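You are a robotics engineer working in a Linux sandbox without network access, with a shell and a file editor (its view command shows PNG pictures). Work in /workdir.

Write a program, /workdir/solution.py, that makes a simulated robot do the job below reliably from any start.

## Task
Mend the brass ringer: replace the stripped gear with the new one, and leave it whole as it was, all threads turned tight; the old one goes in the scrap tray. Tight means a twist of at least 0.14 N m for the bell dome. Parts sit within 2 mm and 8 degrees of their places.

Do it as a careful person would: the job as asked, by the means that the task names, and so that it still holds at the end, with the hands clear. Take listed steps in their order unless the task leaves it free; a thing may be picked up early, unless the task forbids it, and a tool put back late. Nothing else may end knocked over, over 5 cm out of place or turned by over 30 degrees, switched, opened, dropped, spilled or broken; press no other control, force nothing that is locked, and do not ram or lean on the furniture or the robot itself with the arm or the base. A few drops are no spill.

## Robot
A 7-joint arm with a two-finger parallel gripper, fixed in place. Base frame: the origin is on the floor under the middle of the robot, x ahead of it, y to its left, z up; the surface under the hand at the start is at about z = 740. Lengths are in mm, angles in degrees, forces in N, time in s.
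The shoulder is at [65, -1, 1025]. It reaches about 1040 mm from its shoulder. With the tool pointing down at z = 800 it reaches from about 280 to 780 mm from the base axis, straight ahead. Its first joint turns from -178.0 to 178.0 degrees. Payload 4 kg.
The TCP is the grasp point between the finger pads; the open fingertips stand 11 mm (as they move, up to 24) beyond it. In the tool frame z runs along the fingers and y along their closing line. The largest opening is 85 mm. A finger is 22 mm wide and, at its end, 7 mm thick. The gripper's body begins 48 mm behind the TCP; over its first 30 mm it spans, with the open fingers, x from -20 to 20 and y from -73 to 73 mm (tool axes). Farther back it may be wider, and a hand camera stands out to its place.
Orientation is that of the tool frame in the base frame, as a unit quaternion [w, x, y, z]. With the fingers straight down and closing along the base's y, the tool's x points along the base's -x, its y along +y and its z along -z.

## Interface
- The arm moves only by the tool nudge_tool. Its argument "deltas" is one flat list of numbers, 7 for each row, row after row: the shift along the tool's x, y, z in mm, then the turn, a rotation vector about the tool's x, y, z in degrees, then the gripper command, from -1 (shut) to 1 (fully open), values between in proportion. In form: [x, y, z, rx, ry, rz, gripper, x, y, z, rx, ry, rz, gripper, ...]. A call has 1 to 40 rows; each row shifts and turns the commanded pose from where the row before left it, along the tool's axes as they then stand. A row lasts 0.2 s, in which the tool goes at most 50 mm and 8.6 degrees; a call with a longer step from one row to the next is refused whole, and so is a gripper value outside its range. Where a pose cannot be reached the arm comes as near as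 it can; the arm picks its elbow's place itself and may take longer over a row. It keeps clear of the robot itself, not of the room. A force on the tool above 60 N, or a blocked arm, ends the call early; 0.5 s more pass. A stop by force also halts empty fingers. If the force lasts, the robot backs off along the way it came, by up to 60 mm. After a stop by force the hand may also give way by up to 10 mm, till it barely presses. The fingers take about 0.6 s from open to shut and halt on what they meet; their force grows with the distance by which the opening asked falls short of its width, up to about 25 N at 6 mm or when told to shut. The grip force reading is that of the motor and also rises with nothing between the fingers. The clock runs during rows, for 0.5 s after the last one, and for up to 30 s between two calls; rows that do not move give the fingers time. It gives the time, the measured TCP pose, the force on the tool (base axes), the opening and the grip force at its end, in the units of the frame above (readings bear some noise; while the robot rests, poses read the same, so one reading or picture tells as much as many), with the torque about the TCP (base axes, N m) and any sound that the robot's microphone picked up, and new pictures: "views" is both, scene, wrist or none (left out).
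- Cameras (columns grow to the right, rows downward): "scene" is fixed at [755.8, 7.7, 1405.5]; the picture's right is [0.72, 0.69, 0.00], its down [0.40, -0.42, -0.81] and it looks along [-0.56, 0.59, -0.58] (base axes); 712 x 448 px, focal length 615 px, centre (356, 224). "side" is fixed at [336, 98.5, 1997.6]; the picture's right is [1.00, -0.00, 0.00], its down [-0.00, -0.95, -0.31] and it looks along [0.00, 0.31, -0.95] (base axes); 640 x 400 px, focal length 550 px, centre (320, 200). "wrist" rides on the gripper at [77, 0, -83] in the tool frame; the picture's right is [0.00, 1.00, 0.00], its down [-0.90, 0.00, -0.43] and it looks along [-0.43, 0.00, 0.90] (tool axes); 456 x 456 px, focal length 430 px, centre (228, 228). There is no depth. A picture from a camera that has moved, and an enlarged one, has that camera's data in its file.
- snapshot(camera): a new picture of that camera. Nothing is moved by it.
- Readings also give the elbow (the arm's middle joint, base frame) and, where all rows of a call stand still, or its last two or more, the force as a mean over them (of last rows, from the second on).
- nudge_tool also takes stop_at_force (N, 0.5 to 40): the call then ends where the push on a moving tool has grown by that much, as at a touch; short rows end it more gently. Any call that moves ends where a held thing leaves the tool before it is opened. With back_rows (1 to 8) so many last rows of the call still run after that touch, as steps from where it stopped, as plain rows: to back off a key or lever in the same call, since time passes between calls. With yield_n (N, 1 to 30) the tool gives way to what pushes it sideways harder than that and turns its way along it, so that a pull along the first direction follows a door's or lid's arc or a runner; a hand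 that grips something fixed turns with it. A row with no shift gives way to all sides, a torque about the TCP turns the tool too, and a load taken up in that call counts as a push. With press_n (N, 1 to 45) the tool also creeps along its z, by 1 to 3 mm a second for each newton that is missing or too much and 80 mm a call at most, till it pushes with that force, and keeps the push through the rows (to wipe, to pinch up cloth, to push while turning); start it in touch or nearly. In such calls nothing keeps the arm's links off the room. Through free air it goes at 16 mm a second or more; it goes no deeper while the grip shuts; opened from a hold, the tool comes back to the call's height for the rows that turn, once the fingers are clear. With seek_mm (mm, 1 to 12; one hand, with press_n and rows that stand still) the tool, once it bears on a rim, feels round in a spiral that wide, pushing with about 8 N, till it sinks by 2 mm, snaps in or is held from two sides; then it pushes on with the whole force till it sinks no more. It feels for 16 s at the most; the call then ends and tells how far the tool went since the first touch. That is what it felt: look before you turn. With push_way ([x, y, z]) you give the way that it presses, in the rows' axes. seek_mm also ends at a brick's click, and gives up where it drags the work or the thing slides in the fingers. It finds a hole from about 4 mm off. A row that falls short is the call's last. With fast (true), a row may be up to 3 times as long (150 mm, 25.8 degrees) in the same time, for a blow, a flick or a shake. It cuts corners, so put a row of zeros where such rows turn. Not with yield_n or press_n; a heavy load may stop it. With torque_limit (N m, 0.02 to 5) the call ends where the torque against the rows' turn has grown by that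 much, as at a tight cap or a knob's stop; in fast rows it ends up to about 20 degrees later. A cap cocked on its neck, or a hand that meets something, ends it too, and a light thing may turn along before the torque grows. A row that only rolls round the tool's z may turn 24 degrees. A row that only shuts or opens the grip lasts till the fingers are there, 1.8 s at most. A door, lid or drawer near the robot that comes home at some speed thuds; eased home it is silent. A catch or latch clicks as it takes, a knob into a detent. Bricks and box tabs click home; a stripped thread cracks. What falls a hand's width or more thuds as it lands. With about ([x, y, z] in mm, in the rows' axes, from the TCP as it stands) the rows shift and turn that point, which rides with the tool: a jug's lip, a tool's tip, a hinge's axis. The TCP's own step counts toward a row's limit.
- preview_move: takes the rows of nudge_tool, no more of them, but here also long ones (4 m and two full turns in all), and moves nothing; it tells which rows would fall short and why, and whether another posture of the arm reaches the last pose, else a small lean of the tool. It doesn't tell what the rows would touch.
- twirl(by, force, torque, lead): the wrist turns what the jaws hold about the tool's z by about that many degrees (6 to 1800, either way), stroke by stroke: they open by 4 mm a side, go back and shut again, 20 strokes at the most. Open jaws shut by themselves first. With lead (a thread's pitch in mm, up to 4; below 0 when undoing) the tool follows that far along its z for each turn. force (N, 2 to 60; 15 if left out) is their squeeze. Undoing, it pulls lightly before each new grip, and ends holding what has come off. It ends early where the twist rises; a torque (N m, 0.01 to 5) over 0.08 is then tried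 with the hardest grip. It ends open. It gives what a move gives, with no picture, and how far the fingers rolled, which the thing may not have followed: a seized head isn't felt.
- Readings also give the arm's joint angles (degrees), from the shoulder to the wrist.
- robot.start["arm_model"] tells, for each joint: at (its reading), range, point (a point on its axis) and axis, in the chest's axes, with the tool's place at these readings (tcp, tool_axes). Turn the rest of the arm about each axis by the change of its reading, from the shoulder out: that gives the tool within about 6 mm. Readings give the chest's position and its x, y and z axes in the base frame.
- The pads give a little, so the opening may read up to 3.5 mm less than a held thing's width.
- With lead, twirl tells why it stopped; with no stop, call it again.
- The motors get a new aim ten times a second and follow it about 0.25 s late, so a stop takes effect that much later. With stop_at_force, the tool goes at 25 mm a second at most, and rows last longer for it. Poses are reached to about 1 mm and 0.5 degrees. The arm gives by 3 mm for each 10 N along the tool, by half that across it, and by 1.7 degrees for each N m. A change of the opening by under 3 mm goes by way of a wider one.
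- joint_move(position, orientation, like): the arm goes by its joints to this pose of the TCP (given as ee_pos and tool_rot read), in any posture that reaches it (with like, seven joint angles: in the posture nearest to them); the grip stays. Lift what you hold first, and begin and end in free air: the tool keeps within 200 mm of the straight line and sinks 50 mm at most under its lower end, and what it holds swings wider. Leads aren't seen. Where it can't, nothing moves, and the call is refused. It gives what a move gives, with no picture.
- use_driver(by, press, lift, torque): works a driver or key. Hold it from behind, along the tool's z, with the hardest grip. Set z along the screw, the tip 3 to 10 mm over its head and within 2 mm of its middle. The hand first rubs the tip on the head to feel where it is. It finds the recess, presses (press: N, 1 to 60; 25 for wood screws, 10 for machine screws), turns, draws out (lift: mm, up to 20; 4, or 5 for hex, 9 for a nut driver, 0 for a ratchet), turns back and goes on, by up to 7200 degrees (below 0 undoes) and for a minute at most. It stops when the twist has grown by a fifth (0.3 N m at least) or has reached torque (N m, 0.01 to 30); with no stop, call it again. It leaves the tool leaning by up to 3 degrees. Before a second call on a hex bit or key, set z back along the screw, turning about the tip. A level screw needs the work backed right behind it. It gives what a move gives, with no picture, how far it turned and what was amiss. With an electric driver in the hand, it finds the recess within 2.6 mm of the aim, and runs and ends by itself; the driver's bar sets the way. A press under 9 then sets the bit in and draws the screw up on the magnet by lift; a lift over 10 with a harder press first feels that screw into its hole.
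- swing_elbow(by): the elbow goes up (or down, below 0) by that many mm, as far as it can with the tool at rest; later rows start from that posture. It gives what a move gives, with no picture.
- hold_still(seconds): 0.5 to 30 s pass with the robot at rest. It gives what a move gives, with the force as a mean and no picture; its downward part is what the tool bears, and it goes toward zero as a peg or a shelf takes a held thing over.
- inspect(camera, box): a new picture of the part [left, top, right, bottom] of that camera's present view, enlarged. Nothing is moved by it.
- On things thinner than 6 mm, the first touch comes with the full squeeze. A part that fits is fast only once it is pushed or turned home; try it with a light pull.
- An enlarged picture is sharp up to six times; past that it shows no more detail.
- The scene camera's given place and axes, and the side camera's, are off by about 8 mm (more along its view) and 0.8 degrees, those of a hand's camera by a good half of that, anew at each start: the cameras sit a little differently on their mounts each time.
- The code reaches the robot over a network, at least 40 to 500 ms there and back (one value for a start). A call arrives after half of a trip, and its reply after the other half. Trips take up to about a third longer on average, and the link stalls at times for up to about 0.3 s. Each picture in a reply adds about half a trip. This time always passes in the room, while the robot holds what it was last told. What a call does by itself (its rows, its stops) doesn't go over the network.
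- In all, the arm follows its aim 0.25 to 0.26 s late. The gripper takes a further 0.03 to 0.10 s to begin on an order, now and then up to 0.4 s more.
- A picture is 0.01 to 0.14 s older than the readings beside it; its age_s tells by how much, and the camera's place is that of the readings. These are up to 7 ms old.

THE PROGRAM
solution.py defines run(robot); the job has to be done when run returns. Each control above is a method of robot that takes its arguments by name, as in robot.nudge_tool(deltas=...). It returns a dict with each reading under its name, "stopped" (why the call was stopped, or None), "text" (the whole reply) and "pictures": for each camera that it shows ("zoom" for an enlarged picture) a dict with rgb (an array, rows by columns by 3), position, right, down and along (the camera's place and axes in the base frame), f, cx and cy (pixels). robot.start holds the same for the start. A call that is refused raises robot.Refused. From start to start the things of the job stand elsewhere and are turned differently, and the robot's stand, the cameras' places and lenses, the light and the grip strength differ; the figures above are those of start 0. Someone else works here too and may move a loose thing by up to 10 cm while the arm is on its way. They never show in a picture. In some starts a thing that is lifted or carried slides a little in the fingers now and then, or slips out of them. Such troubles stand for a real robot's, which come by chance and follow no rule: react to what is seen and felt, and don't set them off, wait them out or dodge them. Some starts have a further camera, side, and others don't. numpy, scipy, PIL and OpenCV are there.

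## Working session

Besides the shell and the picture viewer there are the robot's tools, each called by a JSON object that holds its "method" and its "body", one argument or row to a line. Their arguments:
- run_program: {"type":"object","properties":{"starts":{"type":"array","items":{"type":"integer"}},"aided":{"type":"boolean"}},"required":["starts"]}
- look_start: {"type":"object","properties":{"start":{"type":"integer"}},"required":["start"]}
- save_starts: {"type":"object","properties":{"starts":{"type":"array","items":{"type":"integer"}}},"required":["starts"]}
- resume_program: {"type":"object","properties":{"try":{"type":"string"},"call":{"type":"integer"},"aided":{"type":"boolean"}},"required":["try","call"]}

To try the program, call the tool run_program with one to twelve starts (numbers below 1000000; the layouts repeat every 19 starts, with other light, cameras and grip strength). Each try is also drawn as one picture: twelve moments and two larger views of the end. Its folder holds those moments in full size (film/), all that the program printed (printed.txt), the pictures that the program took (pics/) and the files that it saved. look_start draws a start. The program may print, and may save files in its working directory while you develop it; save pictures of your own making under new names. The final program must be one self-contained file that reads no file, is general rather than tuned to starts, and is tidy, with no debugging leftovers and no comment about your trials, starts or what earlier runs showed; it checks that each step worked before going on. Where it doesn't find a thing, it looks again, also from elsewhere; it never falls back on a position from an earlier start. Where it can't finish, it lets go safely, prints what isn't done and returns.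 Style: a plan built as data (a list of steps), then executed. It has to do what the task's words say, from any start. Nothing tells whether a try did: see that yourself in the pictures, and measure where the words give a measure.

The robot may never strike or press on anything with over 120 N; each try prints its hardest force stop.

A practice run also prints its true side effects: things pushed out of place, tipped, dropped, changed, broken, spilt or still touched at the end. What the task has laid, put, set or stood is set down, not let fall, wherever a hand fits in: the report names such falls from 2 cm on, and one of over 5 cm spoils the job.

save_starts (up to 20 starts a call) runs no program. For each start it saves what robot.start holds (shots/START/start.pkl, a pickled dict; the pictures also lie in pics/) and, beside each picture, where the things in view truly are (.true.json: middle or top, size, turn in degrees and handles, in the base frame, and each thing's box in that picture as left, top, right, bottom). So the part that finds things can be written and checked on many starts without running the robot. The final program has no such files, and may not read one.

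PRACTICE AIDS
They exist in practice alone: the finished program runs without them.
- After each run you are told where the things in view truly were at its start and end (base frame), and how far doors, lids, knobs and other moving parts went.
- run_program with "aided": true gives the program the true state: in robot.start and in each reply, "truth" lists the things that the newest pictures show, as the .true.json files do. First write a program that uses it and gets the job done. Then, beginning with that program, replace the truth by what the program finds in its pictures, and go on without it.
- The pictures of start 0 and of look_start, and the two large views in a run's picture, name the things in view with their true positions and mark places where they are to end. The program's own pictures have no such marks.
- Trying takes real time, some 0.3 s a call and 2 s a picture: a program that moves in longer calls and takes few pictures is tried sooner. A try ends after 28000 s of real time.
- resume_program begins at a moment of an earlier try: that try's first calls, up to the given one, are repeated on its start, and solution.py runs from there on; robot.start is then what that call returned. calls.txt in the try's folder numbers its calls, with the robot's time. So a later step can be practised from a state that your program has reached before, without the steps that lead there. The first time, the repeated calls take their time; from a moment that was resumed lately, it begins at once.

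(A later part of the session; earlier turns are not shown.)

```bash
cd /workdir && sed -n 1000,1500p sol.py
```

```text
    def has_colour(self, thing, pose, view):
        low, high = thing.tint
        ring = circle(0.6 * thing.radius, -thing.waist / 2, 24)[:, 0]
        return low < redness(view, pose.place(ring)) - self.table_redness < high

    def guesses(self, thing):
        """Where to look for a thing, and how widely: where it was, then what shows from ever farther places."""
        slack = 7 + 0.2 * thing.radius
        if thing in self.places:
            yield self.places[thing], slack if self.places[thing].tilt < 20 else 25
        else:
            yield from ((pose, slack) for pose in itertools.islice(self.spots(thing, self.survey_views), 2))
        last, visited, tried = self.places.get(thing, self.ringer).pos, [], []
        for count in range(12):
            if count % 2 == 0:
                places = self.map[::16, ::16][self.known_ground()[::16, ::16]]
                places = [p for p in places[self.in_reach(places)] if all(length(p - v) > 150 for v in visited)]
                if not places:
                    return
                visited.append(min(places, key=lambda p: length((p - last) * FLAT)))
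            heading = self.arm.easy_heading(visited[-1], self.ringer.yaw + 180 * count)
            views = self.two_views(visited[-1] + 40 * toward(heading), heading, LOOKOUT, self.arm.look)
            self.bare |= bare_table(views, self.map)
            fresh = (pose for pose in self.spots(thing, views) if sum(length(pose.pos - p) < 12 for p in tried) < 2)
            for pose in itertools.islice(fresh, 3):
                tried.append(pose.pos)
                yield pose, slack
            if count == 0 and thing.width:
                yield thing.resting(LEVEL, self.floor_under(self.ringer.pos)), 20

    def close_views(self, thing, guess, slack):
        """Enlarged pictures of the space round a guess, each from a side that the ringer leaves open."""
        middle = thing.middle(guess)
        height = max(TRAVEL, guess.pos[2] - self.table + 70) if thing.width else LOOKOUT - 50
        headings = list(self.headings(middle))
        while True:
            best = min(headings, key=lambda h: self.hidden(guess.pos, Pose(self.above(middle, height), hand_down(h))))
            self.travel(middle, hand_down(best), height)
            yield self.arm.zoom(middle, 1.1 * thing.radius + slack + 5)
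            headings = [h for h in headings if abs(wrap(h - best)) > 70]

    def measure(self, thing, guess, slack):
        """The pose of a thing from close by, or None if it is not within this distance of the guess."""
        more_views = self.close_views(thing, guess, slack)
        views, least = [next(more_views)], SEEN
        if thing.width:
            pose = fit_lying(thing, views, guess, slack, (0, 180))
            if pose.match < 0.75:
                views, least = views + [next(more_views)], 0.55 * SEEN
                pose = fit_lying(thing, views, guess, slack, range(0, 181, 15))
            sight = unit(views[0].eye.pos - pose.pos)
            pose.pos = pose.pos + max(self.table - thing.lowest(pose), 0) / sight[2] * sight
        else:
            pose = fit(thing, views, guess, (slack, slack, 0), (5, 5, 5, 1, 1, 10))
        return pose if pose.match > least and self.has_colour(thing, pose, views[0]) else None

    def locate(self, thing):
        if self.arm.lost is thing:
            self.places[thing], self.arm.lost = thing.resting(LEVEL, self.floor_under(self.arm.tool.pos)), None
        for guess, slack in self.guesses(thing):
            pose = self.measure(thing, guess, slack)
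            if pose:
                self.places[thing] = pose
                return pose
        raise Stuck(f"the {thing.name} is nowhere to be seen")

    # ---- handling parts

    def unknown_ground(self):
        """The top of what may stand on ground that is not known to be clear, except before the table's near edge."""
        known = self.known_ground()
        inward = self.ringer.local(self.map)[..., 1] * -np.sign(self.ringer.local(self.arm.base)[1])
        depth = self.distance_to(known | (inward < np.percentile(inward[known], 2)))[::12, ::12]
        return (self.map[::12, ::12] + UP * np.minimum(1.7 * depth, 265)[..., None])[depth > 10]

    def obstacles(self, part):
        """Points of everything but a part: the solid ones, and those of unknown ground."""
        solid = [self.ringer.place(RINGER_SOLID)]
        solid += [pose.place(thing.solid) for thing, pose in self.places.items() if thing is not part]
        return np.concatenate(solid), self.unknown_ground()

    def crowding(self, part, near):
        """A function that tells how badly the open hand fits in at a pose near a point, and how it strains the arm."""
        solid, unknown = (around(points, near, 340) for points in self.obstacles(part))
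        boxes = hand_boxes(part.width)

        def cost(tool):
            gaps = clearances(boxes, tool.local(solid))
            close = np.square(np.maximum(4 - gaps, 0)).sum() + 0.1 * np.maximum(12 - gaps, 0).sum()
            doubt = np.interp(clearances(boxes[4:], tool.local(unknown)), (-30, 0, 10), (15, 1, 0)).sum()
            return close + doubt + max(self.arm.strain(tool), self.arm.strain(Pose(tool.pos - 50 * tool.axis, tool.rot)))

        return cost

    def grasps(self, part, pose):
        """Poses of the tool for taking a part, each with a cost that is least when it is square to the part's axis."""
        upright = turn(swing(UP, pose.axis)) if pose.tilt > (12 if part is DOME else 4) else LEVEL
        best = pose.yaw if part is STRIKER else self.work_heading()
        tips, body = np.split(front_corners(hand_boxes(part.width)), [16])
        floor = part.lowest(pose)
        if length(pose.pos - self.seat(part).pos) < 4:
            ways = lattice([best, best + 180], [0], [0], [0])
        else:
            first = heading_of(pose.axis) if 20 < pose.tilt < 160 else best
            ways = lattice(first + np.arange(0, 360, 15), np.arange(-180, 180, 10), (0, -5, 5), (0, 2.5))
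        for heading, pitch, aside, short in ways:
            rot = upright @ hand_down(heading, pitch)
            (rise, _, drop), lean = rot[2], length(swing(-UP, rot[:, 2]))
            if lean > 72:
                continue
            depth = part.bite - part.waist + 3 * abs(np.sin(np.radians(pitch))) - short
            tool = Pose(pose.place(-part.waist * UP) + rot @ [aside, 0, depth - fingertip(part.width)], rot)
            sunk = max(floor + 1.2 - tool.place(tips)[:, 2].min(), 0)
            slide = min(sunk / abs(rise), 10 - abs(aside)) if abs(rise) > 0.1 else 0
            back = (sunk - slide * abs(rise)) / -drop
            tool.pos = tool.place([slide * np.sign(rise), 0, -back])
            askew = abs(wrap(heading - best, 180)) / (8 if part is STRIKER and pose.tilt < 20 else 90)
            rolling = abs(wrap(heading_of(rot[:, 0]) - self.work_heading())) / 150
            crooked = 0 if part is OLD_GEAR else abs(pitch) / 6 + max(abs(pitch) - part.tipping - 25, 0)
            weak = 0.3 * abs(aside) + short + 4 * max(2 + back - depth, 0)
            if tool.place(body)[:, 2].min() > self.table + 4:
                yield tool, askew + rolling + crooked + lean / 15 + weak

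    def choose_grasp(self, part, pose):
        crowding = self.crowding(part, pose.pos)

        def trouble(tool):
            failed = sum(length(tool.pos - other.pos) < 4 and length(turn_vector(tool.rot @ other.rot.T)) < 20
                         for other in self.failed_grasps)
            blind = self.hidden(pose.pos, Pose(tool.pos - LAST_LOOK * tool.axis, tool.rot))
            return crowding(tool) + 10 * failed + 3 * blind

        return cheapest(self.grasps(part, pose), trouble)

    def choose_setting(self, part, floor):
        """The tool's pose for setting the held part down over a point, as nearly upright as the hand allows."""
        arm, crowding = self.arm, self.crowding(part, floor)
        corners = front_corners(hand_boxes(part.width))
        margins = np.where(corners[:, 2] < 0, 5, 0)
        present, choices = arm.roll(arm.aim.pos, heading_of(arm.aim.rot[:, 0])), []
        for heading, pitch in lattice(self.headings(floor), np.arange(-60, 71, 5)):
            pose = part.resting(hand_down(heading, pitch) @ self.grasp.rot, floor)
            tool = pose * self.grasp.inverse()
            drop = max(floor[2] - min(tool.place(corners)[:, 2] - margins), 0)
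            crooked = np.interp(pose.tilt, (0, 20, part.tipping - 14, part.tipping, 180), (0, 5, 12, 55, 40))
            cost = abs(pitch) / 15 + drop / 4 + max(drop - 18, 0) + abs(arm.roll(floor, heading) - present) / 90
            choices.append((Pose(tool.pos + drop * UP, tool.rot), cost + (0 if part is OLD_GEAR else crooked)))

        def trouble(tool):
            pose = tool * self.grasp
            if pose.tilt < 20 or part is not NEW_GEAR:
                return crowding(tool)
            rot = hand_down(heading_of(-pose.axis), min(pose.tilt, 60))       # for the grasp that will follow
            return crowding(tool) + min(crowding(Pose(part.middle(pose) - 20 * rot[:, 2], rot)), 5)

        return cheapest(choices, trouble)

    def approach(self, tool, distance):
        """Come in along the tool's axis till this far short of a pose."""
        arm, door = self.arm, self.doorstep(tool, TRAVEL)
        self.travel(door.pos, tool.rot)
        arm.arrive(arm.route((door, 25)))
        arm.arrive(arm.route((Pose(tool.pos - distance * tool.axis, tool.rot), 5)), stop_at_force=6)

    def carry(self, tool):
        """Lift the held part and take it to just over a pose of the tool, no higher than the way needs."""
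        arm, part = self.arm, self.arm.held
        load = self.grasp.place(part.solid)
        (x0, y0, _), (x1, y1, front) = load.min(0), load.max(0)
        boxes = np.vstack([hand_boxes(part.width), (x0, x1, y0, y1, front)]) + (-8, 8, -8, 8, 0)
        corners = np.concatenate([load, front_corners(hand_boxes(part.width))])
        obstacles = np.concatenate(self.obstacles(part))

        def clear_height(pose):
            near = around(obstacles, pose.pos, 140 + 200 * length(pose.axis * FLAT))
            z = self.table + TRAY.height + 7 - (corners @ pose.rot[2]).min()
            while z < self.table + TRAVEL and clearances(boxes, (near - pose.pos * FLAT - UP * z) @ pose.rot).min() < 7:
                z += 3
            return z

        lifted = Pose(arm.aim.pos - (part.lift + 3 + 30 * length(arm.aim.axis * FLAT)) * arm.aim.axis, arm.aim.rot)
        way = [lifted] + arm.leg(lifted, tool, 22)
        heights = np.array([clear_height(pose) for pose in way])
        heights = np.minimum(np.maximum.accumulate(heights), np.maximum.accumulate(heights[::-1])[::-1])
        stops = [(Pose(pose.pos * FLAT + UP * z, pose.rot), 30) for pose, z in zip(way, maximum_filter1d(heights, 3))]
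        lift = [(lifted, 5)] if arm.aim.pos[2] < heights[0] else []
        arm.arrive(arm.route(*lift, stops[0], *stops))

    def grip(self, part):
        """Find a part and close the fingers on it."""
        arm = self.arm
        if arm.held is part:
            return
        pose = self.locate(part)
        tool = self.choose_grasp(part, pose)
        arm.fingers(part.width + OPENING)
        self.approach(tool, LAST_LOOK)
        seen = fit(part, [arm.zoom(pose.pos, 1.3 * part.radius + 6)], pose, (2.1, 2.1, 0), (2, 2, 0.5, 0.1, 0.1, 5), spin=6)
        if seen.match < 0.7 * min(pose.match, 0.6):
            if not self.hidden(pose.pos, arm.tool):
                raise Setback(f"the {part.name} is no longer where it was")
            seen = pose
        tool.pos = tool.pos + seen.pos - pose.pos
        self.failed_grasps.append(tool)
        if arm.follow(arm.route((Pose(tool.pos - 20 * tool.axis, tool.rot), 5), (tool, 3)), stop_at_force=4):
            if length(arm.tool.pos - tool.pos) > 2.5:
                raise Setback(f"the fingers met something on their way to the {part.name}")
        else:
            arm.settle(tool.pos, 1.3)
        self.close_on(part, seen)
        self.failed_grasps = []

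    def close_on(self, part, pose):
        arm = self.arm
        arm.fingers(part.width - part.squeeze)
        if not arm.opening + 1.8 < arm.gap < part.width + 3:
            arm.fingers(part.width + OPENING)
            raise Setback(f"the fingers did not close on the {part.name}")
        arm.held = part
        self.grasp = arm.tool.inverse() * pose
        self.grasp.pos[1] = 0

    def see_held(self):
        """Measure the held part, which may have slid in the fingers, and return its pose."""
        arm, part = self.arm, self.arm.held
        guess = arm.tool * self.grasp
        views = [arm.zoom(guess.pos - UP * part.height / 3, 1.2 * part.radius + 8)]
        lean = 0.1 if part is DOME else 5
        pose = fit(part, views, guess, (2.1, 1.1, 0), (2, 1, 0.5, 0.1, lean, 5), spin=6, frame=arm.tool.rot)
        if pose.match < SEEN + 0.15:
            leans = lattice([0], [0] if part is DOME else np.arange(-24, 25, 12), [0])
            slid = fit(part, views, guess, (5, 1.1, 9), (3, 1, 3, 0.1, lean, 5), leans, 6, arm.tool.rot)
            pose = slid if slid.match > pose.match + 0.1 else pose
        if pose.match > 0.3:
            self.grasp = arm.tool.inverse() * pose
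        return arm.tool * self.grasp

    def tool_for(self, top, heading):
        """The tool's pose that holds the part upright with its top at a point."""
        rot = hand_down(heading)
        axis = rot @ self.grasp.axis
        if length(swing(axis, UP)) > 2.5:
            rot = turn(swing(axis, UP)) @ rot
        return Pose(top - rot @ self.grasp.pos, rot)

    def release(self):
        arm, part = self.arm, self.arm.held
        self.places[part], arm.held = arm.tool * self.grasp, None
        arm.fingers(part.width + OPENING)
        self.rise()

    def put_down(self, floor):
        """Carry the held part to a point, lower it till it is felt to stand, and let go."""
        arm, part = self.arm, self.arm.held
        tool = self.choose_setting(part, floor)
        self.carry(tool)
        arm.follow(arm.route((Pose(tool.pos + 7 * UP, tool.rot), 5), (Pose(tool.pos - 6 * UP, tool.rot), 1.5)), stop_at_force=3)
        if arm.tool.pos[2] - tool.pos[2] > 8:
            raise Setback(f"something is in the way of the {part.name}")
        self.release()
        self.places[part].pos[2] += floor[2] - part.lowest(self.places[part])

    # ---- the steps

    def check_supplies(self):
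        self.locate(TRAY)
        self.locate(NEW_GEAR)

    def dome_on_thread(self):
        return Pose(self.above(self.ringer.pos, DOME_TOP + self.undone), LEVEL)

    def straddle_dome(self, roll):
        """Bring the open fingers round the dome on the ringer."""
        arm = self.arm
        pos = self.dome_on_thread().pos + UP * (fingertip(DOME.width) - DOME.bite)
        tool = Pose(pos, hand_down(arm.azimuth(pos) + roll))
        arm.fingers(DOME.width + OPENING + 4)
        if length(arm.tool.pos - pos) > 8:
            self.approach(tool, 0)
        arm.arrive(arm.route((tool, 5)))
        arm.settle(pos, 1.0)

    def unscrew_dome(self):
        """Turn the dome back stroke by stroke, till a light pull brings it away."""
        arm = self.arm
        if self.dome_is_off:
            return
        for _ in range(10):
            self.straddle_dome(-ROLL_RANGE)
            self.close_on(DOME, self.dome_on_thread())
            arm.nudge([[0, 0, -THREAD_PITCH / 36, 0, 0, -10]] * 30, torque_limit=0.8, yield_n=3)
            self.undone = min(self.undone + THREAD_PITCH * 300 / 360, THREAD_DEPTH)
            low = arm.tool.pos[2]
            arm.nudge([[0, 0, -0.7, 0, 0, 0]] * 8, stop_at_force=6)
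            if arm.tool.pos[2] - low > 4:
                self.dome_is_off = True
                return
            arm.held = None
        raise Stuck("the dome does not come off")

    def set_aside(self, part):
        self.grip(part)
        self.put_down(self.free_spot(part))

    def in_tray(self, pose):
        return np.all(abs(self.places[TRAY].local(pose.pos))[:2] < (45, 35))

    def scrap(self, part):
        if len(self.failed_grasps) > 1 and self.in_tray(self.locate(part)):
            print(f"The {part.name} has slipped into the tray where the fingers do not fit, and stays there.")
            return
        self.grip(part)
        self.put_down(self.above(self.places[TRAY].pos, TRAY_FLOOR))
        self.locate(TRAY)
        if not self.in_tray(self.locate(part)):
            raise Setback(f"the {part.name} is not in the tray")

    def inspect_pin(self):
        """Measure the post and the bare pin from close to where the parts will be put on."""
        cup = self.ringer * Pose(UP * CUP_Z, LEVEL)
        self.arm.fingers(85)
        self.approach(Pose(self.above(self.seat(NEW_GEAR).pos, 118), hand_down(self.work_heading())), 0)
        views = [self.arm.zoom(cup.pos + 4 * UP, 32)]
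        shifts = lattice(*[np.arange(-1.5, 1.6, 0.25)] * 2, [-0.6, 0, 0.6])
        cup, = likeliest(cup_edges, views, cup, shifts, LEVEL[None], 0.25)
        cup = refine(cup_edges, views, cup, (1, 1, 0.5, 0.01, 0.01, 0.5), (0.5, 0.4, 0.3, 0.3))
        if cup.match < 0.35:
            raise Setback("the bare pin is not to be seen")
        self.ringer = cup * Pose(-UP * CUP_Z, LEVEL)
        self.table = self.ringer.pos[2]

    def held_squarely(self, part):
        """Whether the part sits in the fingers so that they can put it on the ringer."""
        askew = wrap(heading_of(self.grasp.rot[:, 0]), 180) if part is STRIKER else 0
        bite = fingertip(part.width) - self.grasp.pos[2]
        return (length(swing(-UP, self.grasp.axis)) < 7 and abs(askew) < 25 and abs(self.grasp.pos[0]) < 6
                and part.waist - 1 < bite < part.bite + 2.5)

    def grip_squarely(self, part):
        """Take a part, setting it down and taking it anew till it is the right way up in the fingers."""
        for reach in (520, 520, 0, 520, 560, 0):        # far out, the hand can lean more
            self.grip(part)
            if self.held_squarely(part):
                return
            self.put_down(self.free_spot(part, 60, reach))
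        raise Setback(f"the {part.name} is not the right way up")

    def askew(self, part, pose):
        """How far a part is turned from the way it sits on the ringer."""
        return wrap(pose.yaw - self.ringer.yaw, 180) if part is STRIKER else 0.0

    def line_up(self, part, top):
        """Bring the held part, by sight, upright and with its top at a point."""
        arm = self.arm
        for _ in range(3):
            pose = self.see_held()
            if not self.held_squarely(part):
                raise Setback(f"the {part.name} has shifted in the fingers")
            if length((top - pose.pos) * FLAT) < 0.6 and pose.tilt < 3 and abs(self.askew(part, pose)) < 2:
                break
            tool = self.tool_for(top, heading_of(arm.tool.rot[:, 0]) - self.askew(part, pose))
            arm.go(tool.pos, tool.rot, 6)

    def put_on(self, part):
        """Lower a part onto its pin or post, giving way sideways, and try round about if it lands on the tip."""
        arm, seat, heading = self.arm, self.seat(part), self.work_heading()
        self.grip_squarely(part)
        hover = seat.pos + UP * (part.lift + 4)
        self.carry(self.tool_for(hover, heading))
        for miss in [np.zeros(3)] * 2 + [1.2 * toward(heading + h) for h in (0.0, 180, 90, 270)]:
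            self.line_up(part, hover + miss)
            under_tool = -arm.tool.rot @ self.grasp.pos
            stops = [(Pose(top + miss + under_tool, arm.aim.rot), step) for top, step in ((hover, 5), (seat.pos - 3 * UP, 0.7))]
            arm.follow(arm.route(*stops), stop_at_force=7, yield_n=1.5)
            proud = (arm.tool * self.grasp).pos[2] - seat.pos[2]
            if proud < min(0.6 * part.lift, 3.5):
                return self.release()
            arm.go(arm.tool.pos + UP * (part.lift + 4 - proud), step=2)
        raise Setback(f"the {part.name} does not go on")

    def fit_part(self, part):
        self.put_on(part)
        pose = self.locate(part)
        error = pose.pos - self.seat(part).pos
        if length(error * FLAT) > 2 or not -5 < error[2] < 2.5 or pose.tilt > 7 or abs(self.askew(part, pose)) > 5:
            raise Setback(f"the {part.name} does not sit in its place")

    def holds_twist(self):
        """Whether the dome stands a twist of TIGHT without turning on."""
        arm = self.arm
        arm.fingers(DOME.width - DOME.squeeze)
        for _ in range(30):
            arm.nudge([[0, 0, 0, 0, 0, 0.4]] + [[0] * 6] * 2)
            if arm.reply["ft_torque"][2] > TIGHT:
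                break
        twist = arm.reply["ft_torque"][2]
        arm.fingers(DOME.width + OPENING + 4)
        return twist > TIGHT

    def tighten_dome(self):
        arm = self.arm
        if self.dome_is_off:
            self.fit_part(DOME)
            self.dome_is_off, self.undone = False, THREAD_DEPTH
        for _ in range(8):
            self.straddle_dome(60)
            stopped = arm.note(self.robot.twirl(by=560, force=15, lead=THREAD_PITCH, torque=TIGHT + 0.02))
            self.undone = max(self.undone - abs(arm.reply["fingers rolled"]) / 360 * THREAD_PITCH, 0)
            if stopped:
                self.straddle_dome(0)
                if self.holds_twist():
                    break
        else:
            raise Stuck("the dome does not come tight")
        self.places[DOME] = self.dome_on_thread()
        if self.undone > THREAD_DEPTH / 2 or self.locate(DOME).pos[2] > self.ringer.pos[2] + DOME_TOP + 2:
            self.unscrew_dome()
            raise Setback("the dome has bound before it was down")

    def withdraw(self):
        self.arm.fingers(85)
        self.rise(LOOKOUT)

    def let_go(self):
        """Leave things safe after giving up."""
        try:
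            if self.arm.held:
                self.put_down(self.free_spot(self.arm.held))
            self.rise(LOOKOUT)
        except (Setback, Stuck, self.robot.Refused) as trouble:
            print(f"While letting go: {trouble}")


PLAN = [
    ("survey the ringer", Job.survey),
    ("find the scrap tray and the new gear", Job.check_supplies),
    ("unscrew the dome", Job.unscrew_dome),
    ("set the dome aside", Job.set_aside, DOME),
    ("set the striker aside", Job.set_aside, STRIKER),
    ("put the stripped gear in the scrap tray", Job.scrap, OLD_GEAR),
    ("inspect the bare pin", Job.inspect_pin),
    ("fit the new gear", Job.fit_part, NEW_GEAR),
    ("fit the striker", Job.fit_part, STRIKER),
    ("put the dome on and screw it tight", Job.tighten_dome),
    ("take the hand away", Job.withdraw),
]


def carry_out(job, words, action, *things):
    """Do one step, trying again after setbacks. Returns whether it is done."""
    for _ in range(TRIES):
        try:
            action(job, *things)
            return True
        except (Setback, job.robot.Refused) as trouble:
            print(f"{words}: {trouble}")
        except Stuck as trouble:
            print(f"{words}: {trouble}")
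            break
    return False


def run(robot):
    job = Job(robot)
    for done, step in enumerate(PLAN):
        if not carry_out(job, *step):
            job.let_go()
            print("Not done: " + "; ".join(words for words, *_ in PLAN[done:]))
            return
    print("The ringer is mended.")
```

```bash
cd /workdir && cat dev_tail.py; echo ------; cat xdrop.py; echo -----; cat x4.py; echo -----; cat ed.py; echo ----; cat lg.sh; cat sm.sh; ls; ls tries runs 2>/dev/null | tail
```

```text
# ---- development logging (not part of the final program)
import time as _time, pickle as _pickle, traceback as _tb
np.set_printoptions(suppress=True, linewidth=200, precision=2)
_LOG = open('log.txt', 'w')
def log(*a): _print(*a, file=_LOG, flush=True)
class _Robot:
    def __init__(s, robot): s._r = robot; s.start = robot.start; s.Refused = robot.Refused; s.n = 0; s.truth = {}
    def __getattr__(s, name):
        f = getattr(s._r, name)
        def call(**kw):
            s.n += 1; r = f(**kw)
            for t in r.get('truth') or []: s.truth[t['name']] = t
            o = {k: v for k, v in kw.items() if k != 'deltas'}
            if name in ('snapshot', 'inspect'):
                log(f'  #{s.n}', name, [(t['name'], t.get('centre'), t.get('tilt'), t.get('yaw')) for t in r.get('truth') or [] if 'gear' in t['name'] or 'bell' in t['name']])
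            else:
                log(f'  #{s.n}', r['time'], name[:5], len(kw.get('deltas', [])) // 7, o or '', r['ee_pos'], 'F', r['contact_force'], 'Tz', r['ft_torque'][2], 'gap', r['finger_gap'], 'j7', r['joint angles'][6], 'j3', r['joint angles'][2], r.get('fingers rolled', ''), (r['stopped'] or '')[:90])
            return r
        return call
def _show(v):
    if isinstance(v, Pose): return f'<{v.pos} tilt {v.tilt:.1f} to {heading_of(v.axis):.0f} x {heading_of(v.rot[:,0]):.1f} m {v.match:.2f}>'
    if isinstance(v, Thing): return v.name
    if isinstance(v, (np.ndarray, float, bool, np.bool_, tuple)): return str(v)[:90]
    return '' if v is not None else 'None'
def _wrap(owner, name, n=2):
    f = owner[name] if isinstance(owner, dict) else getattr(owner, name)
    def g(*a, **k):
        t = _time.process_time(); r = f(*a, **k)
        log(name, *[_show(v) for v in a[:n]], '->', _show(r), f'{_time.process_time()-t:.1f}s' * (isinstance(owner, dict))); return r
    owner.__setitem__(name, g) if isinstance(owner, dict) else setattr(owner, name, g)
for _n, _k in (('fit', 3), ('calibrate', 0), ('fit_lying', 1)): _wrap(globals(), _n, _k)
for _n in ('measure', 'choose_grasp', 'choose_setting', 'free_spot', 'see_held', 'held_squarely', 'holds_twist'): _wrap(Job, _n)
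_follow = Arm.follow
def _f(self, poses, **o):
    a = self.aim; t = self.tool; r = _follow(self, poses, **o)
    if not r and 'yield_n' not in o: log('     ERR', round(float(length(poses[-1].pos - a.pos)), 1), self.tool.pos - poses[-1].pos, t.pos - a.pos, turn_vector(self.tool.rot @ poses[-1].rot.T))
    return r
Arm.follow = _f
_carry_out = carry_out
def carry_out(job, words, *a):
    log('=====', words, job.robot.n)
    try: return _carry_out(job, words, *a)
    except Exception: print(_tb.format_exc()[-900:]); return False
    finally:
        log('ringer', _show(job.ringer), 'table', job.table, 'offset', job.arm.offset, 'mount', list(job.arm.mount.round(3)))
        state = {k: v for k, v in vars(job).items() if k not in ('robot', 'arm', 'places', 'survey_views', 'map', 'ringer', 'grasp', 'failed_grasps')}
        _pickle.dump(dict(state=state, mount=job.arm.mount, offset=job.arm.offset, ringer=job.ringer and (job.ringer.pos, job.ringer.rot)), open('state.pkl', 'wb'))
_print = print
def print(*a): _print(*a); log('PRINT', *a)
_run = run
def run(robot): _run(_Robot(robot))
------

# ---- development: drop parts on purpose
_rng = None; _dropped = set(); _step = ['']
_carry = Job.carry; _co = carry_out
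def carry_out(job, words, *a):
    _step[0] = words; return _co(job, words, *a)
def _dropping_carry(job, tool):
    global _rng
    arm = job.arm
    if _rng is None: _rng = np.random.default_rng(int(abs(job.robot.start['ee_pos'][0]) * 10) + SEED)
    if _step[0] in _dropped: return _carry(job, tool)
    _dropped.add(_step[0])
    def cut(poses, **o):
        k = max(int(_rng.uniform(0.12, 1) * len(poses)), 1)
        arm.follow(poses[:k]); part, opening = arm.held, arm.opening
        log('DROP', part.name, k, len(poses), job.ringer.local(arm.tool.pos))
        arm.held = None; arm.fingers(part.width + 8); arm.held = part; arm.fingers(opening)
        arm.follow(poses[k - 1:])
    arm.arrive = cut
    try: _carry(job, tool)
    finally: del arm.arrive
Job.carry = _dropping_carry
-----
SEED = 0
_survey = Job.survey
def _s(job):
    job.arm.untangle(1060); _survey(job)
PLAN[0] = (PLAN[0][0], _s)
-----
s=open('/workdir/sol.py').read()
def rep(old,new):
    global s
    assert s.count(old)==1,(s.count(old),old)
    s=s.replace(old,new)
def between(a,b,new):
    global s
    assert s.count(a)==1,(s.count(a),a)
    i=s.index(a); j=s.index(b,i)
    s=s[:i]+new+s[j:]
def save(): open('/workdir/sol.py','w').write(s)
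----
#!/bin/bash
# lg.sh RUN [from-pattern] [to-pattern]   (G=name keeps that thing's truth)
f=$(ls -d runs/$1 runs/$1_* 2>/dev/null | head -1)/log.txt
awk -v a="${2:-=====}" -v b="${3:-NEVER}" '$0~a{p=1} p&&$0~b{exit} p' $f | grep -v " ERR " | sed -E -e "s/(inspect|snapshot) .*\('${G:-NONE}', (\[[^]]*\], [^)]*)\).*/\1 TRUE \2/" -e "s/\[\('.*//" -e 's/ mount \[.*//' -e 's/stopped in row/STOP/' -e 's/: the force on the tool changed.*//' -e "s/'stop_at_force'/sf/" -e 's/ m 0.00>/>/g' -e 's/ Tz [-0-9.]*//' | cut -c1-${W:-170}
#!/bin/bash
# sm.sh RUN: one line of matches per start
for d in runs/$1_*; do echo -n "${d#runs/}: "; grep -E "^fit_lying|PRINT|holds" $d/log.txt | sed -E 's/fit_lying (new|stripped|striker|dome)[^<]*<[^]]*\] tilt ([0-9]+)\.[0-9] to .* m ([-0-9.]+)>.*/\1 t\2 \3/; s/holds_twist +-> //; s/PRINT //' | tr '\n' ';' | cut -c1-${W:-900}; echo; done
aided.py
body.py
cal.py
dev_resume.py
dev_tail.py
e2.py
e3.py
e4.py
ed.py
edit1.py
exp1.py
g.py
head.py
keep
lg.sh
lib0.py
m.py
pics
runs
sh2.py
sheet.py
shots
sm.sh
sol.py
sol_v1.py
sol_v2.py
sol_v3.py
solution.py
sq.py
start0
t1.py
t10.py
t11.py
t2.py
t3.py
t30.py
t31.py
t32.py
t4.py
t40.py
t41.py
t42.py
t43.py
t44.py
t45.py
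t46.py
t47.py
t48.py
t49.py
t5.py
t50.py
t51.py
t6.py
t7.py
t8.py
t9.py
u.py
v
vis.py
x1.py
x2.py
x3.py
x4.py
xdrop.py
xlib.py
038_start18
038_start8
039_start12
040_start12
041_start12
042_start12
043_start20
043_start22
043_start24
043_start27
```

```bash
cd /workdir && grep -n -E "=====|PRINT|DROP" runs/043_start27/log.txt | cut -c1-200; echo; grep -n -E "=====|PRINT|DROP" runs/043_start22/log.txt | cut -c1-200; echo; grep -n -E "=====|PRINT|DROP" runs/043_start24/log.txt | cut -c1-200; ls runs/043_start22
```

```text
1:===== survey the ringer 0
39:===== find the scrap tray and the new gear 20
53:===== unscrew the dome 24
99:===== set the dome aside 58
104:DROP dome 4 13 [  0.08  -0.21 122.6 ]
107:PRINT set the dome aside: the dome has left the fingers
146:===== set the striker aside 76
173:DROP striker 6 16 [  1.68  -0.02 123.9 ]
176:PRINT set the striker aside: the striker has left the fingers
207:===== put the stripped gear in the scrap tray 103
231:DROP stripped gear 2 16 [ 16.08  -0.58 104.9 ]
234:PRINT put the stripped gear in the scrap tray: the stripped gear has left the fingers
276:===== inspect the bare pin 133
286:===== fit the new gear 138
310:DROP new gear 14 15 [ -0.65  -8.7  131.16]
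313:PRINT fit the new gear: the new gear has left the fingers
424:===== fit the striker 194
450:DROP striker 13 16 [-50.81   4.36 127.26]
453:PRINT fit the striker: the striker has left the fingers
555:PRINT fit the striker: the hand did not get to [148. 528. 886.] (out of reach)
596:===== put the dome on and screw it tight 267
622:DROP dome 1 13 [  74.96 -101.24   25.86]
632:PRINT put the dome on and screw it tight: the dome has shifted in the fingers
726:===== take the hand away 328
731:PRINT The ringer is mended.

1:===== survey the ringer 0
39:===== find the scrap tray and the new gear 20
69:===== unscrew the dome 29
115:===== set the dome aside 63
120:DROP dome 3 13 [ -0.13  -0.19 124.27]
123:PRINT set the dome aside: the dome has left the fingers
199:===== set the striker aside 95
226:DROP striker 11 15 [-31.48 -56.41 121.37]
229:PRINT set the striker aside: the striker has left the fingers
260:===== put the stripped gear in the scrap tray 122
288:DROP stripped gear 3 12 [ 16.47  -0.67 108.97]
291:PRINT put the stripped gear in the scrap tray: the stripped gear has left the fingers
333:===== inspect the bare pin 154
343:===== fit the new gear 159
368:DROP new gear 30 32 [ 14.    -2.26 131.18]
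371:PRINT fit the new gear: the new gear has left the fingers
419:PRINT fit the new gear: the new gear is no longer where it was
459:PRINT fit the new gear: the fingers met something on their way to the new gear
498:PRINT fit the new gear: the new gear is no longer where it was
541:PRINT fit the new gear: the fingers did not close on the new gear
581:PRINT fit the new gear: the fingers met something on their way to the new gear

1:===== survey the ringer 0
39:===== find the scrap tray and the new gear 20
53:===== unscrew the dome 24
99:===== set the dome aside 58
104:DROP dome 3 13 [  0.67  -0.73 123.45]
107:PRINT set the dome aside: the dome has left the fingers
146:===== set the striker aside 77
171:DROP striker 8 16 [  0.67  -0.63 129.35]
174:PRINT set the striker aside: the striker has left the fingers
205:===== put the stripped gear in the scrap tray 103
229:DROP stripped gear 4 15 [ 16.07  -0.21 112.05]
232:PRINT put the stripped gear in the scrap tray: the stripped gear has left the fingers
274:===== inspect the bare pin 133
284:===== fit the new gear 138
308:DROP new gear 1 14 [-91.48  38.91  32.89]
312:PRINT fit the new gear: the new gear has left the fingers
468:===== fit the striker 215
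492:DROP striker 14 16 [  8.32 -33.3  127.09]
495:PRINT fit the striker: the striker has left the fingers
894:PRINT fit the striker: the fingers met something on their way to the striker
921:PRINT fit the striker: the fingers met something on their way to the striker
948:PRINT fit the striker: the fingers met something on their way to the striker
974:PRINT fit the striker: the striker is no longer where it was
1000:PRINT fit the striker: the striker is no longer where it was
calls.txt
film
film.png
log.txt
pics
printed.txt
solution.py
state.pkl
```

```bash
cd /workdir && sed -n 520,560p runs/043_start27/log.txt | grep -v " ERR " | sed -E "s/\[\('.*//" | cut -c1-200; echo; sed -n 615,640p runs/043_start27/log.txt | grep -v " ERR " | sed -E "s/\[\('.*//" | cut -c1-200
```

```text
  #235 677.1 nudge 10  [148.3, 528.8, 885.4] F [-0.2, -1.1, 0.6] Tz -0.01 gap 50.1 j7 1.8 j3 13.0  
  #236 inspect 
fit striker  <[148.56 527.53 754.53] tilt 0.0 to 0 x 0.0 m 0.00> -> <[150.46 527.42 752.89] tilt 3.0 to -4 x 92.2 m 0.34> 3.4s
fit striker  <[148.56 527.53 739.33] tilt 180.0 to -90 x 0.0 m 0.00> -> <[148.1  527.43 740.41] tilt 178.9 to 60 x 78.0 m 0.60> 1.9s
fit striker  <[148.56 527.53 754.53] tilt 0.0 to 0 x 0.0 m 0.00> -> <[148.73 529.56 751.96] tilt 4.5 to 78 x -0.6 m 0.34> 3.4s
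fit striker  <[148.56 527.53 739.33] tilt 180.0 to -90 x 0.0 m 0.00> -> <[148.23 527.61 740.88] tilt 178.9 to 93 x 66.0 m 0.67> 1.9s
fit_lying striker -> <[148.2  527.52 740.67] tilt 178.8 to 38 x 66.0 m 0.60> 120.9s
measure  striker -> <[148.2  527.52 740.67] tilt 178.8 to 38 x 66.0 m 0.60> 
choose_grasp  striker -> <[148.42 521.03 767.52] tilt 139.4 to 95 x -83.2 m 0.00> 
  #237 708.9 nudge 2  [148.2, 528.8, 885.4] F [0.1, -1.0, 0.2] Tz -0.03 gap 50.1 j7 1.8 j3 12.9  
  #238 714.7 nudge 25  [151.8, 476.7, 886.1] F [0.0, 0.8, -0.5] Tz 0.01 gap 50.1 j7 -35.4 j3 14.2  
  #239 716.2 nudge 3  [150.9, 476.7, 819.1] F [-0.1, -0.4, -0.2] Tz -0.02 gap 50.1 j7 -21.0 j3 19.6  
  #240 718.9 nudge 9 {'stop_at_force': 6} [148.6, 503.3, 788.7] F [-0.3, -0.3, 0.1] Tz -0.02 gap 50.1 j7 -20.5 j3 19.1  
  #241 inspect 
fit striker  <[148.2  527.52 740.67] tilt 178.8 to 38 x 66.0 m 0.60> -> <[147.95 526.43 740.88] tilt 178.8 to 37 x 64.8 m 0.73> 0.3s
  #242 722.4 nudge 9 {'stop_at_force': 4} [147.8, 520.5, 767.9] F [0.9, -0.9, -0.1] Tz -0.01 gap 50.1 j7 -20.5 j3 18.6  
  #243 723.8 nudge 2  [147.9, 520.2, 768.0] F [0.3, -0.5, 0.1] Tz 0.03 gap 37.3 j7 -20.5 j3 18.7  
held_squarely  striker -> False 
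free_spot  striker -> [148.24 528.46 740.33] 
choose_setting  striker -> <[153.83 507.91 762.05] tilt 110.0 to 105 x 105.2 m 0.00> 
  #244 734.4 nudge 37  [153.3, 508.2, 800.3] F [-0.4, 0.1, 0.6] Tz 0.01 gap 37.3 j7 -142.1 j3 -30.9  
  #245 738.2 nudge 16 {'stop_at_force': 3} [153.0, 508.4, 760.9] F [-0.2, 0.6, -0.3] Tz 0.01 gap 37.3 j7 -140.1 j3 -28.9  stopped in row 15: the force on the tool changed by as much as was asked; the 
  #246 739.6 hold_ 0 {'seconds': 0.5} [153.1, 508.5, 761.0] F [0.5, 0.2, 0.5] Tz 0.04 gap 37.3 j7 -140.1 j3 -28.9  
  #247 741.0 nudge 2  [152.9, 508.6, 761.2] F [0.3, 0.6, 1.4] Tz -0.02 gap 50.4 j7 -139.8 j3 -28.8  
  #248 745.3 nudge 17  [170.7, 442.4, 884.3] F [0.8, -0.3, 0.2] Tz 0.05 gap 50.4 j7 -149.8 j3 -33.4  
  #249 748.0 nudge 22  [164.7, 475.6, 885.3] F [1.3, -0.6, -0.3] Tz 0.0 gap 50.4 j7 -176.5 j3 -52.6  
  #250 758.9 joint 0 {'position': [135.5940156195157, 341.5168652545445, 1060.5587491804627], 'orientation': [0.0, 0.7798296660347563, 0.6259917666967517, 0.0], 'like': [77.51003513968475, 15, 0, 85, 
PRINT fit the striker: the hand did not get to [148. 528. 886.] (out of reach)
  #251 761.7 nudge 10  [147.1, 528.9, 883.3] F [0.5, 0.5, 0.5] Tz -0.02 gap 50.4 j7 -74.6 j3 10.8  
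  #252 inspect 
fit striker  <[147.9  528.28 754.53] tilt 0.0 to 0 x 0.0 m 0.00> -> <[150.65 508.08 754.07] tilt 0.8 to -25 x -24.1 m 0.95> 3.5s
fit striker  <[147.9  528.28 739.33] tilt 180.0 to -90 x 0.0 m 0.00> -> <[161.13 503.64 739.15] tilt 179.2 to 68 x -48.0 m 0.44> 1.8s

  #276 820.2 nudge 1  [355.4, 416.4, 763.2] F [0.2, 0.2, 0.1] Tz -0.01 gap 68.1 j7 -47.1 j3 7.6  
  #277 822.2 nudge 2  [355.6, 416.4, 764.4] F [0.1, 0.6, 1.5] Tz 0.03 gap 56.1 j7 -47.0 j3 7.5  
held_squarely  dome -> True 
  #278 824.2 nudge 1  [355.6, 416.7, 766.4] F [-0.3, 0.7, -0.1] Tz -0.02 gap 56.1 j7 -47.2 j3 7.6  
DROP dome 1 13 [  74.96 -101.24   25.86]
  #279 825.7 nudge 2  [355.7, 416.7, 766.5] F [0.5, -0.4, -0.1] Tz -0.02 gap 63.6 j7 -47.2 j3 7.6  
  #280 827.6 nudge 2  [355.6, 416.7, 766.5] F [0.7, -1.2, -0.3] Tz 0.01 gap 55.9 j7 -47.2 j3 7.6  
  #281 831.1 nudge 13  [280.9, 517.9, 866.2] F [0.3, 0.0, -0.1] Tz 0.0 gap 55.9 j7 -61.5 j3 9.1  
  #282 inspect 
fit dome  <[280.3  517.14 866.14] tilt 2.3 to -164 x 0.1 m 0.00> -> <[282.08 517.7  865.86] tilt 2.3 to -164 x 0.3 m 0.45> 0.2s
fit dome  <[280.3  517.14 866.14] tilt 2.3 to -164 x 0.1 m 0.00> -> <[279.97 516.66 862.3 ] tilt 2.3 to -164 x 0.1 m 0.76> 0.2s
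see_held  -> <[279.97 516.66 862.3 ] tilt 2.3 to -164 x 0.1 m 0.00> 
held_squarely  dome -> False 
PRINT put the dome on and screw it tight: the dome has shifted in the fingers
held_squarely  dome -> False 
free_spot  dome -> [377.24 425.46 740.33] 
choose_setting  dome -> <[378.24 425.54 768.3 ] tilt 180.0 to 162 x -14.8 m 0.00> 
  #283 837.3 nudge 13  [377.8, 427.4, 802.8] F [0.1, -0.3, 0.4] Tz 0.0 gap 55.6 j7 -58.5 j3 12.7  
  #284 841.0 nudge 15 {'stop_at_force': 3} [378.6, 426.7, 767.3] F [1.0, -0.2, 0.1] Tz -0.02 gap 55.6 j7 -57.9 j3 11.9  stopped in row 15: the force on the tool changed by as much as was asked; the co
  #285 842.4 hold_ 0 {'seconds': 0.5} [378.6, 426.7, 767.3] F [0.1, 0.7, 1.8] Tz 0.03 gap 55.6 j7 -57.9 j3 11.9  
  #286 843.9 nudge 2  [378.6, 426.7, 767.3] F [-0.3, 0.2, -0.8] Tz -0.01 gap 67.7 j7 -57.9 j3 11.9  
```

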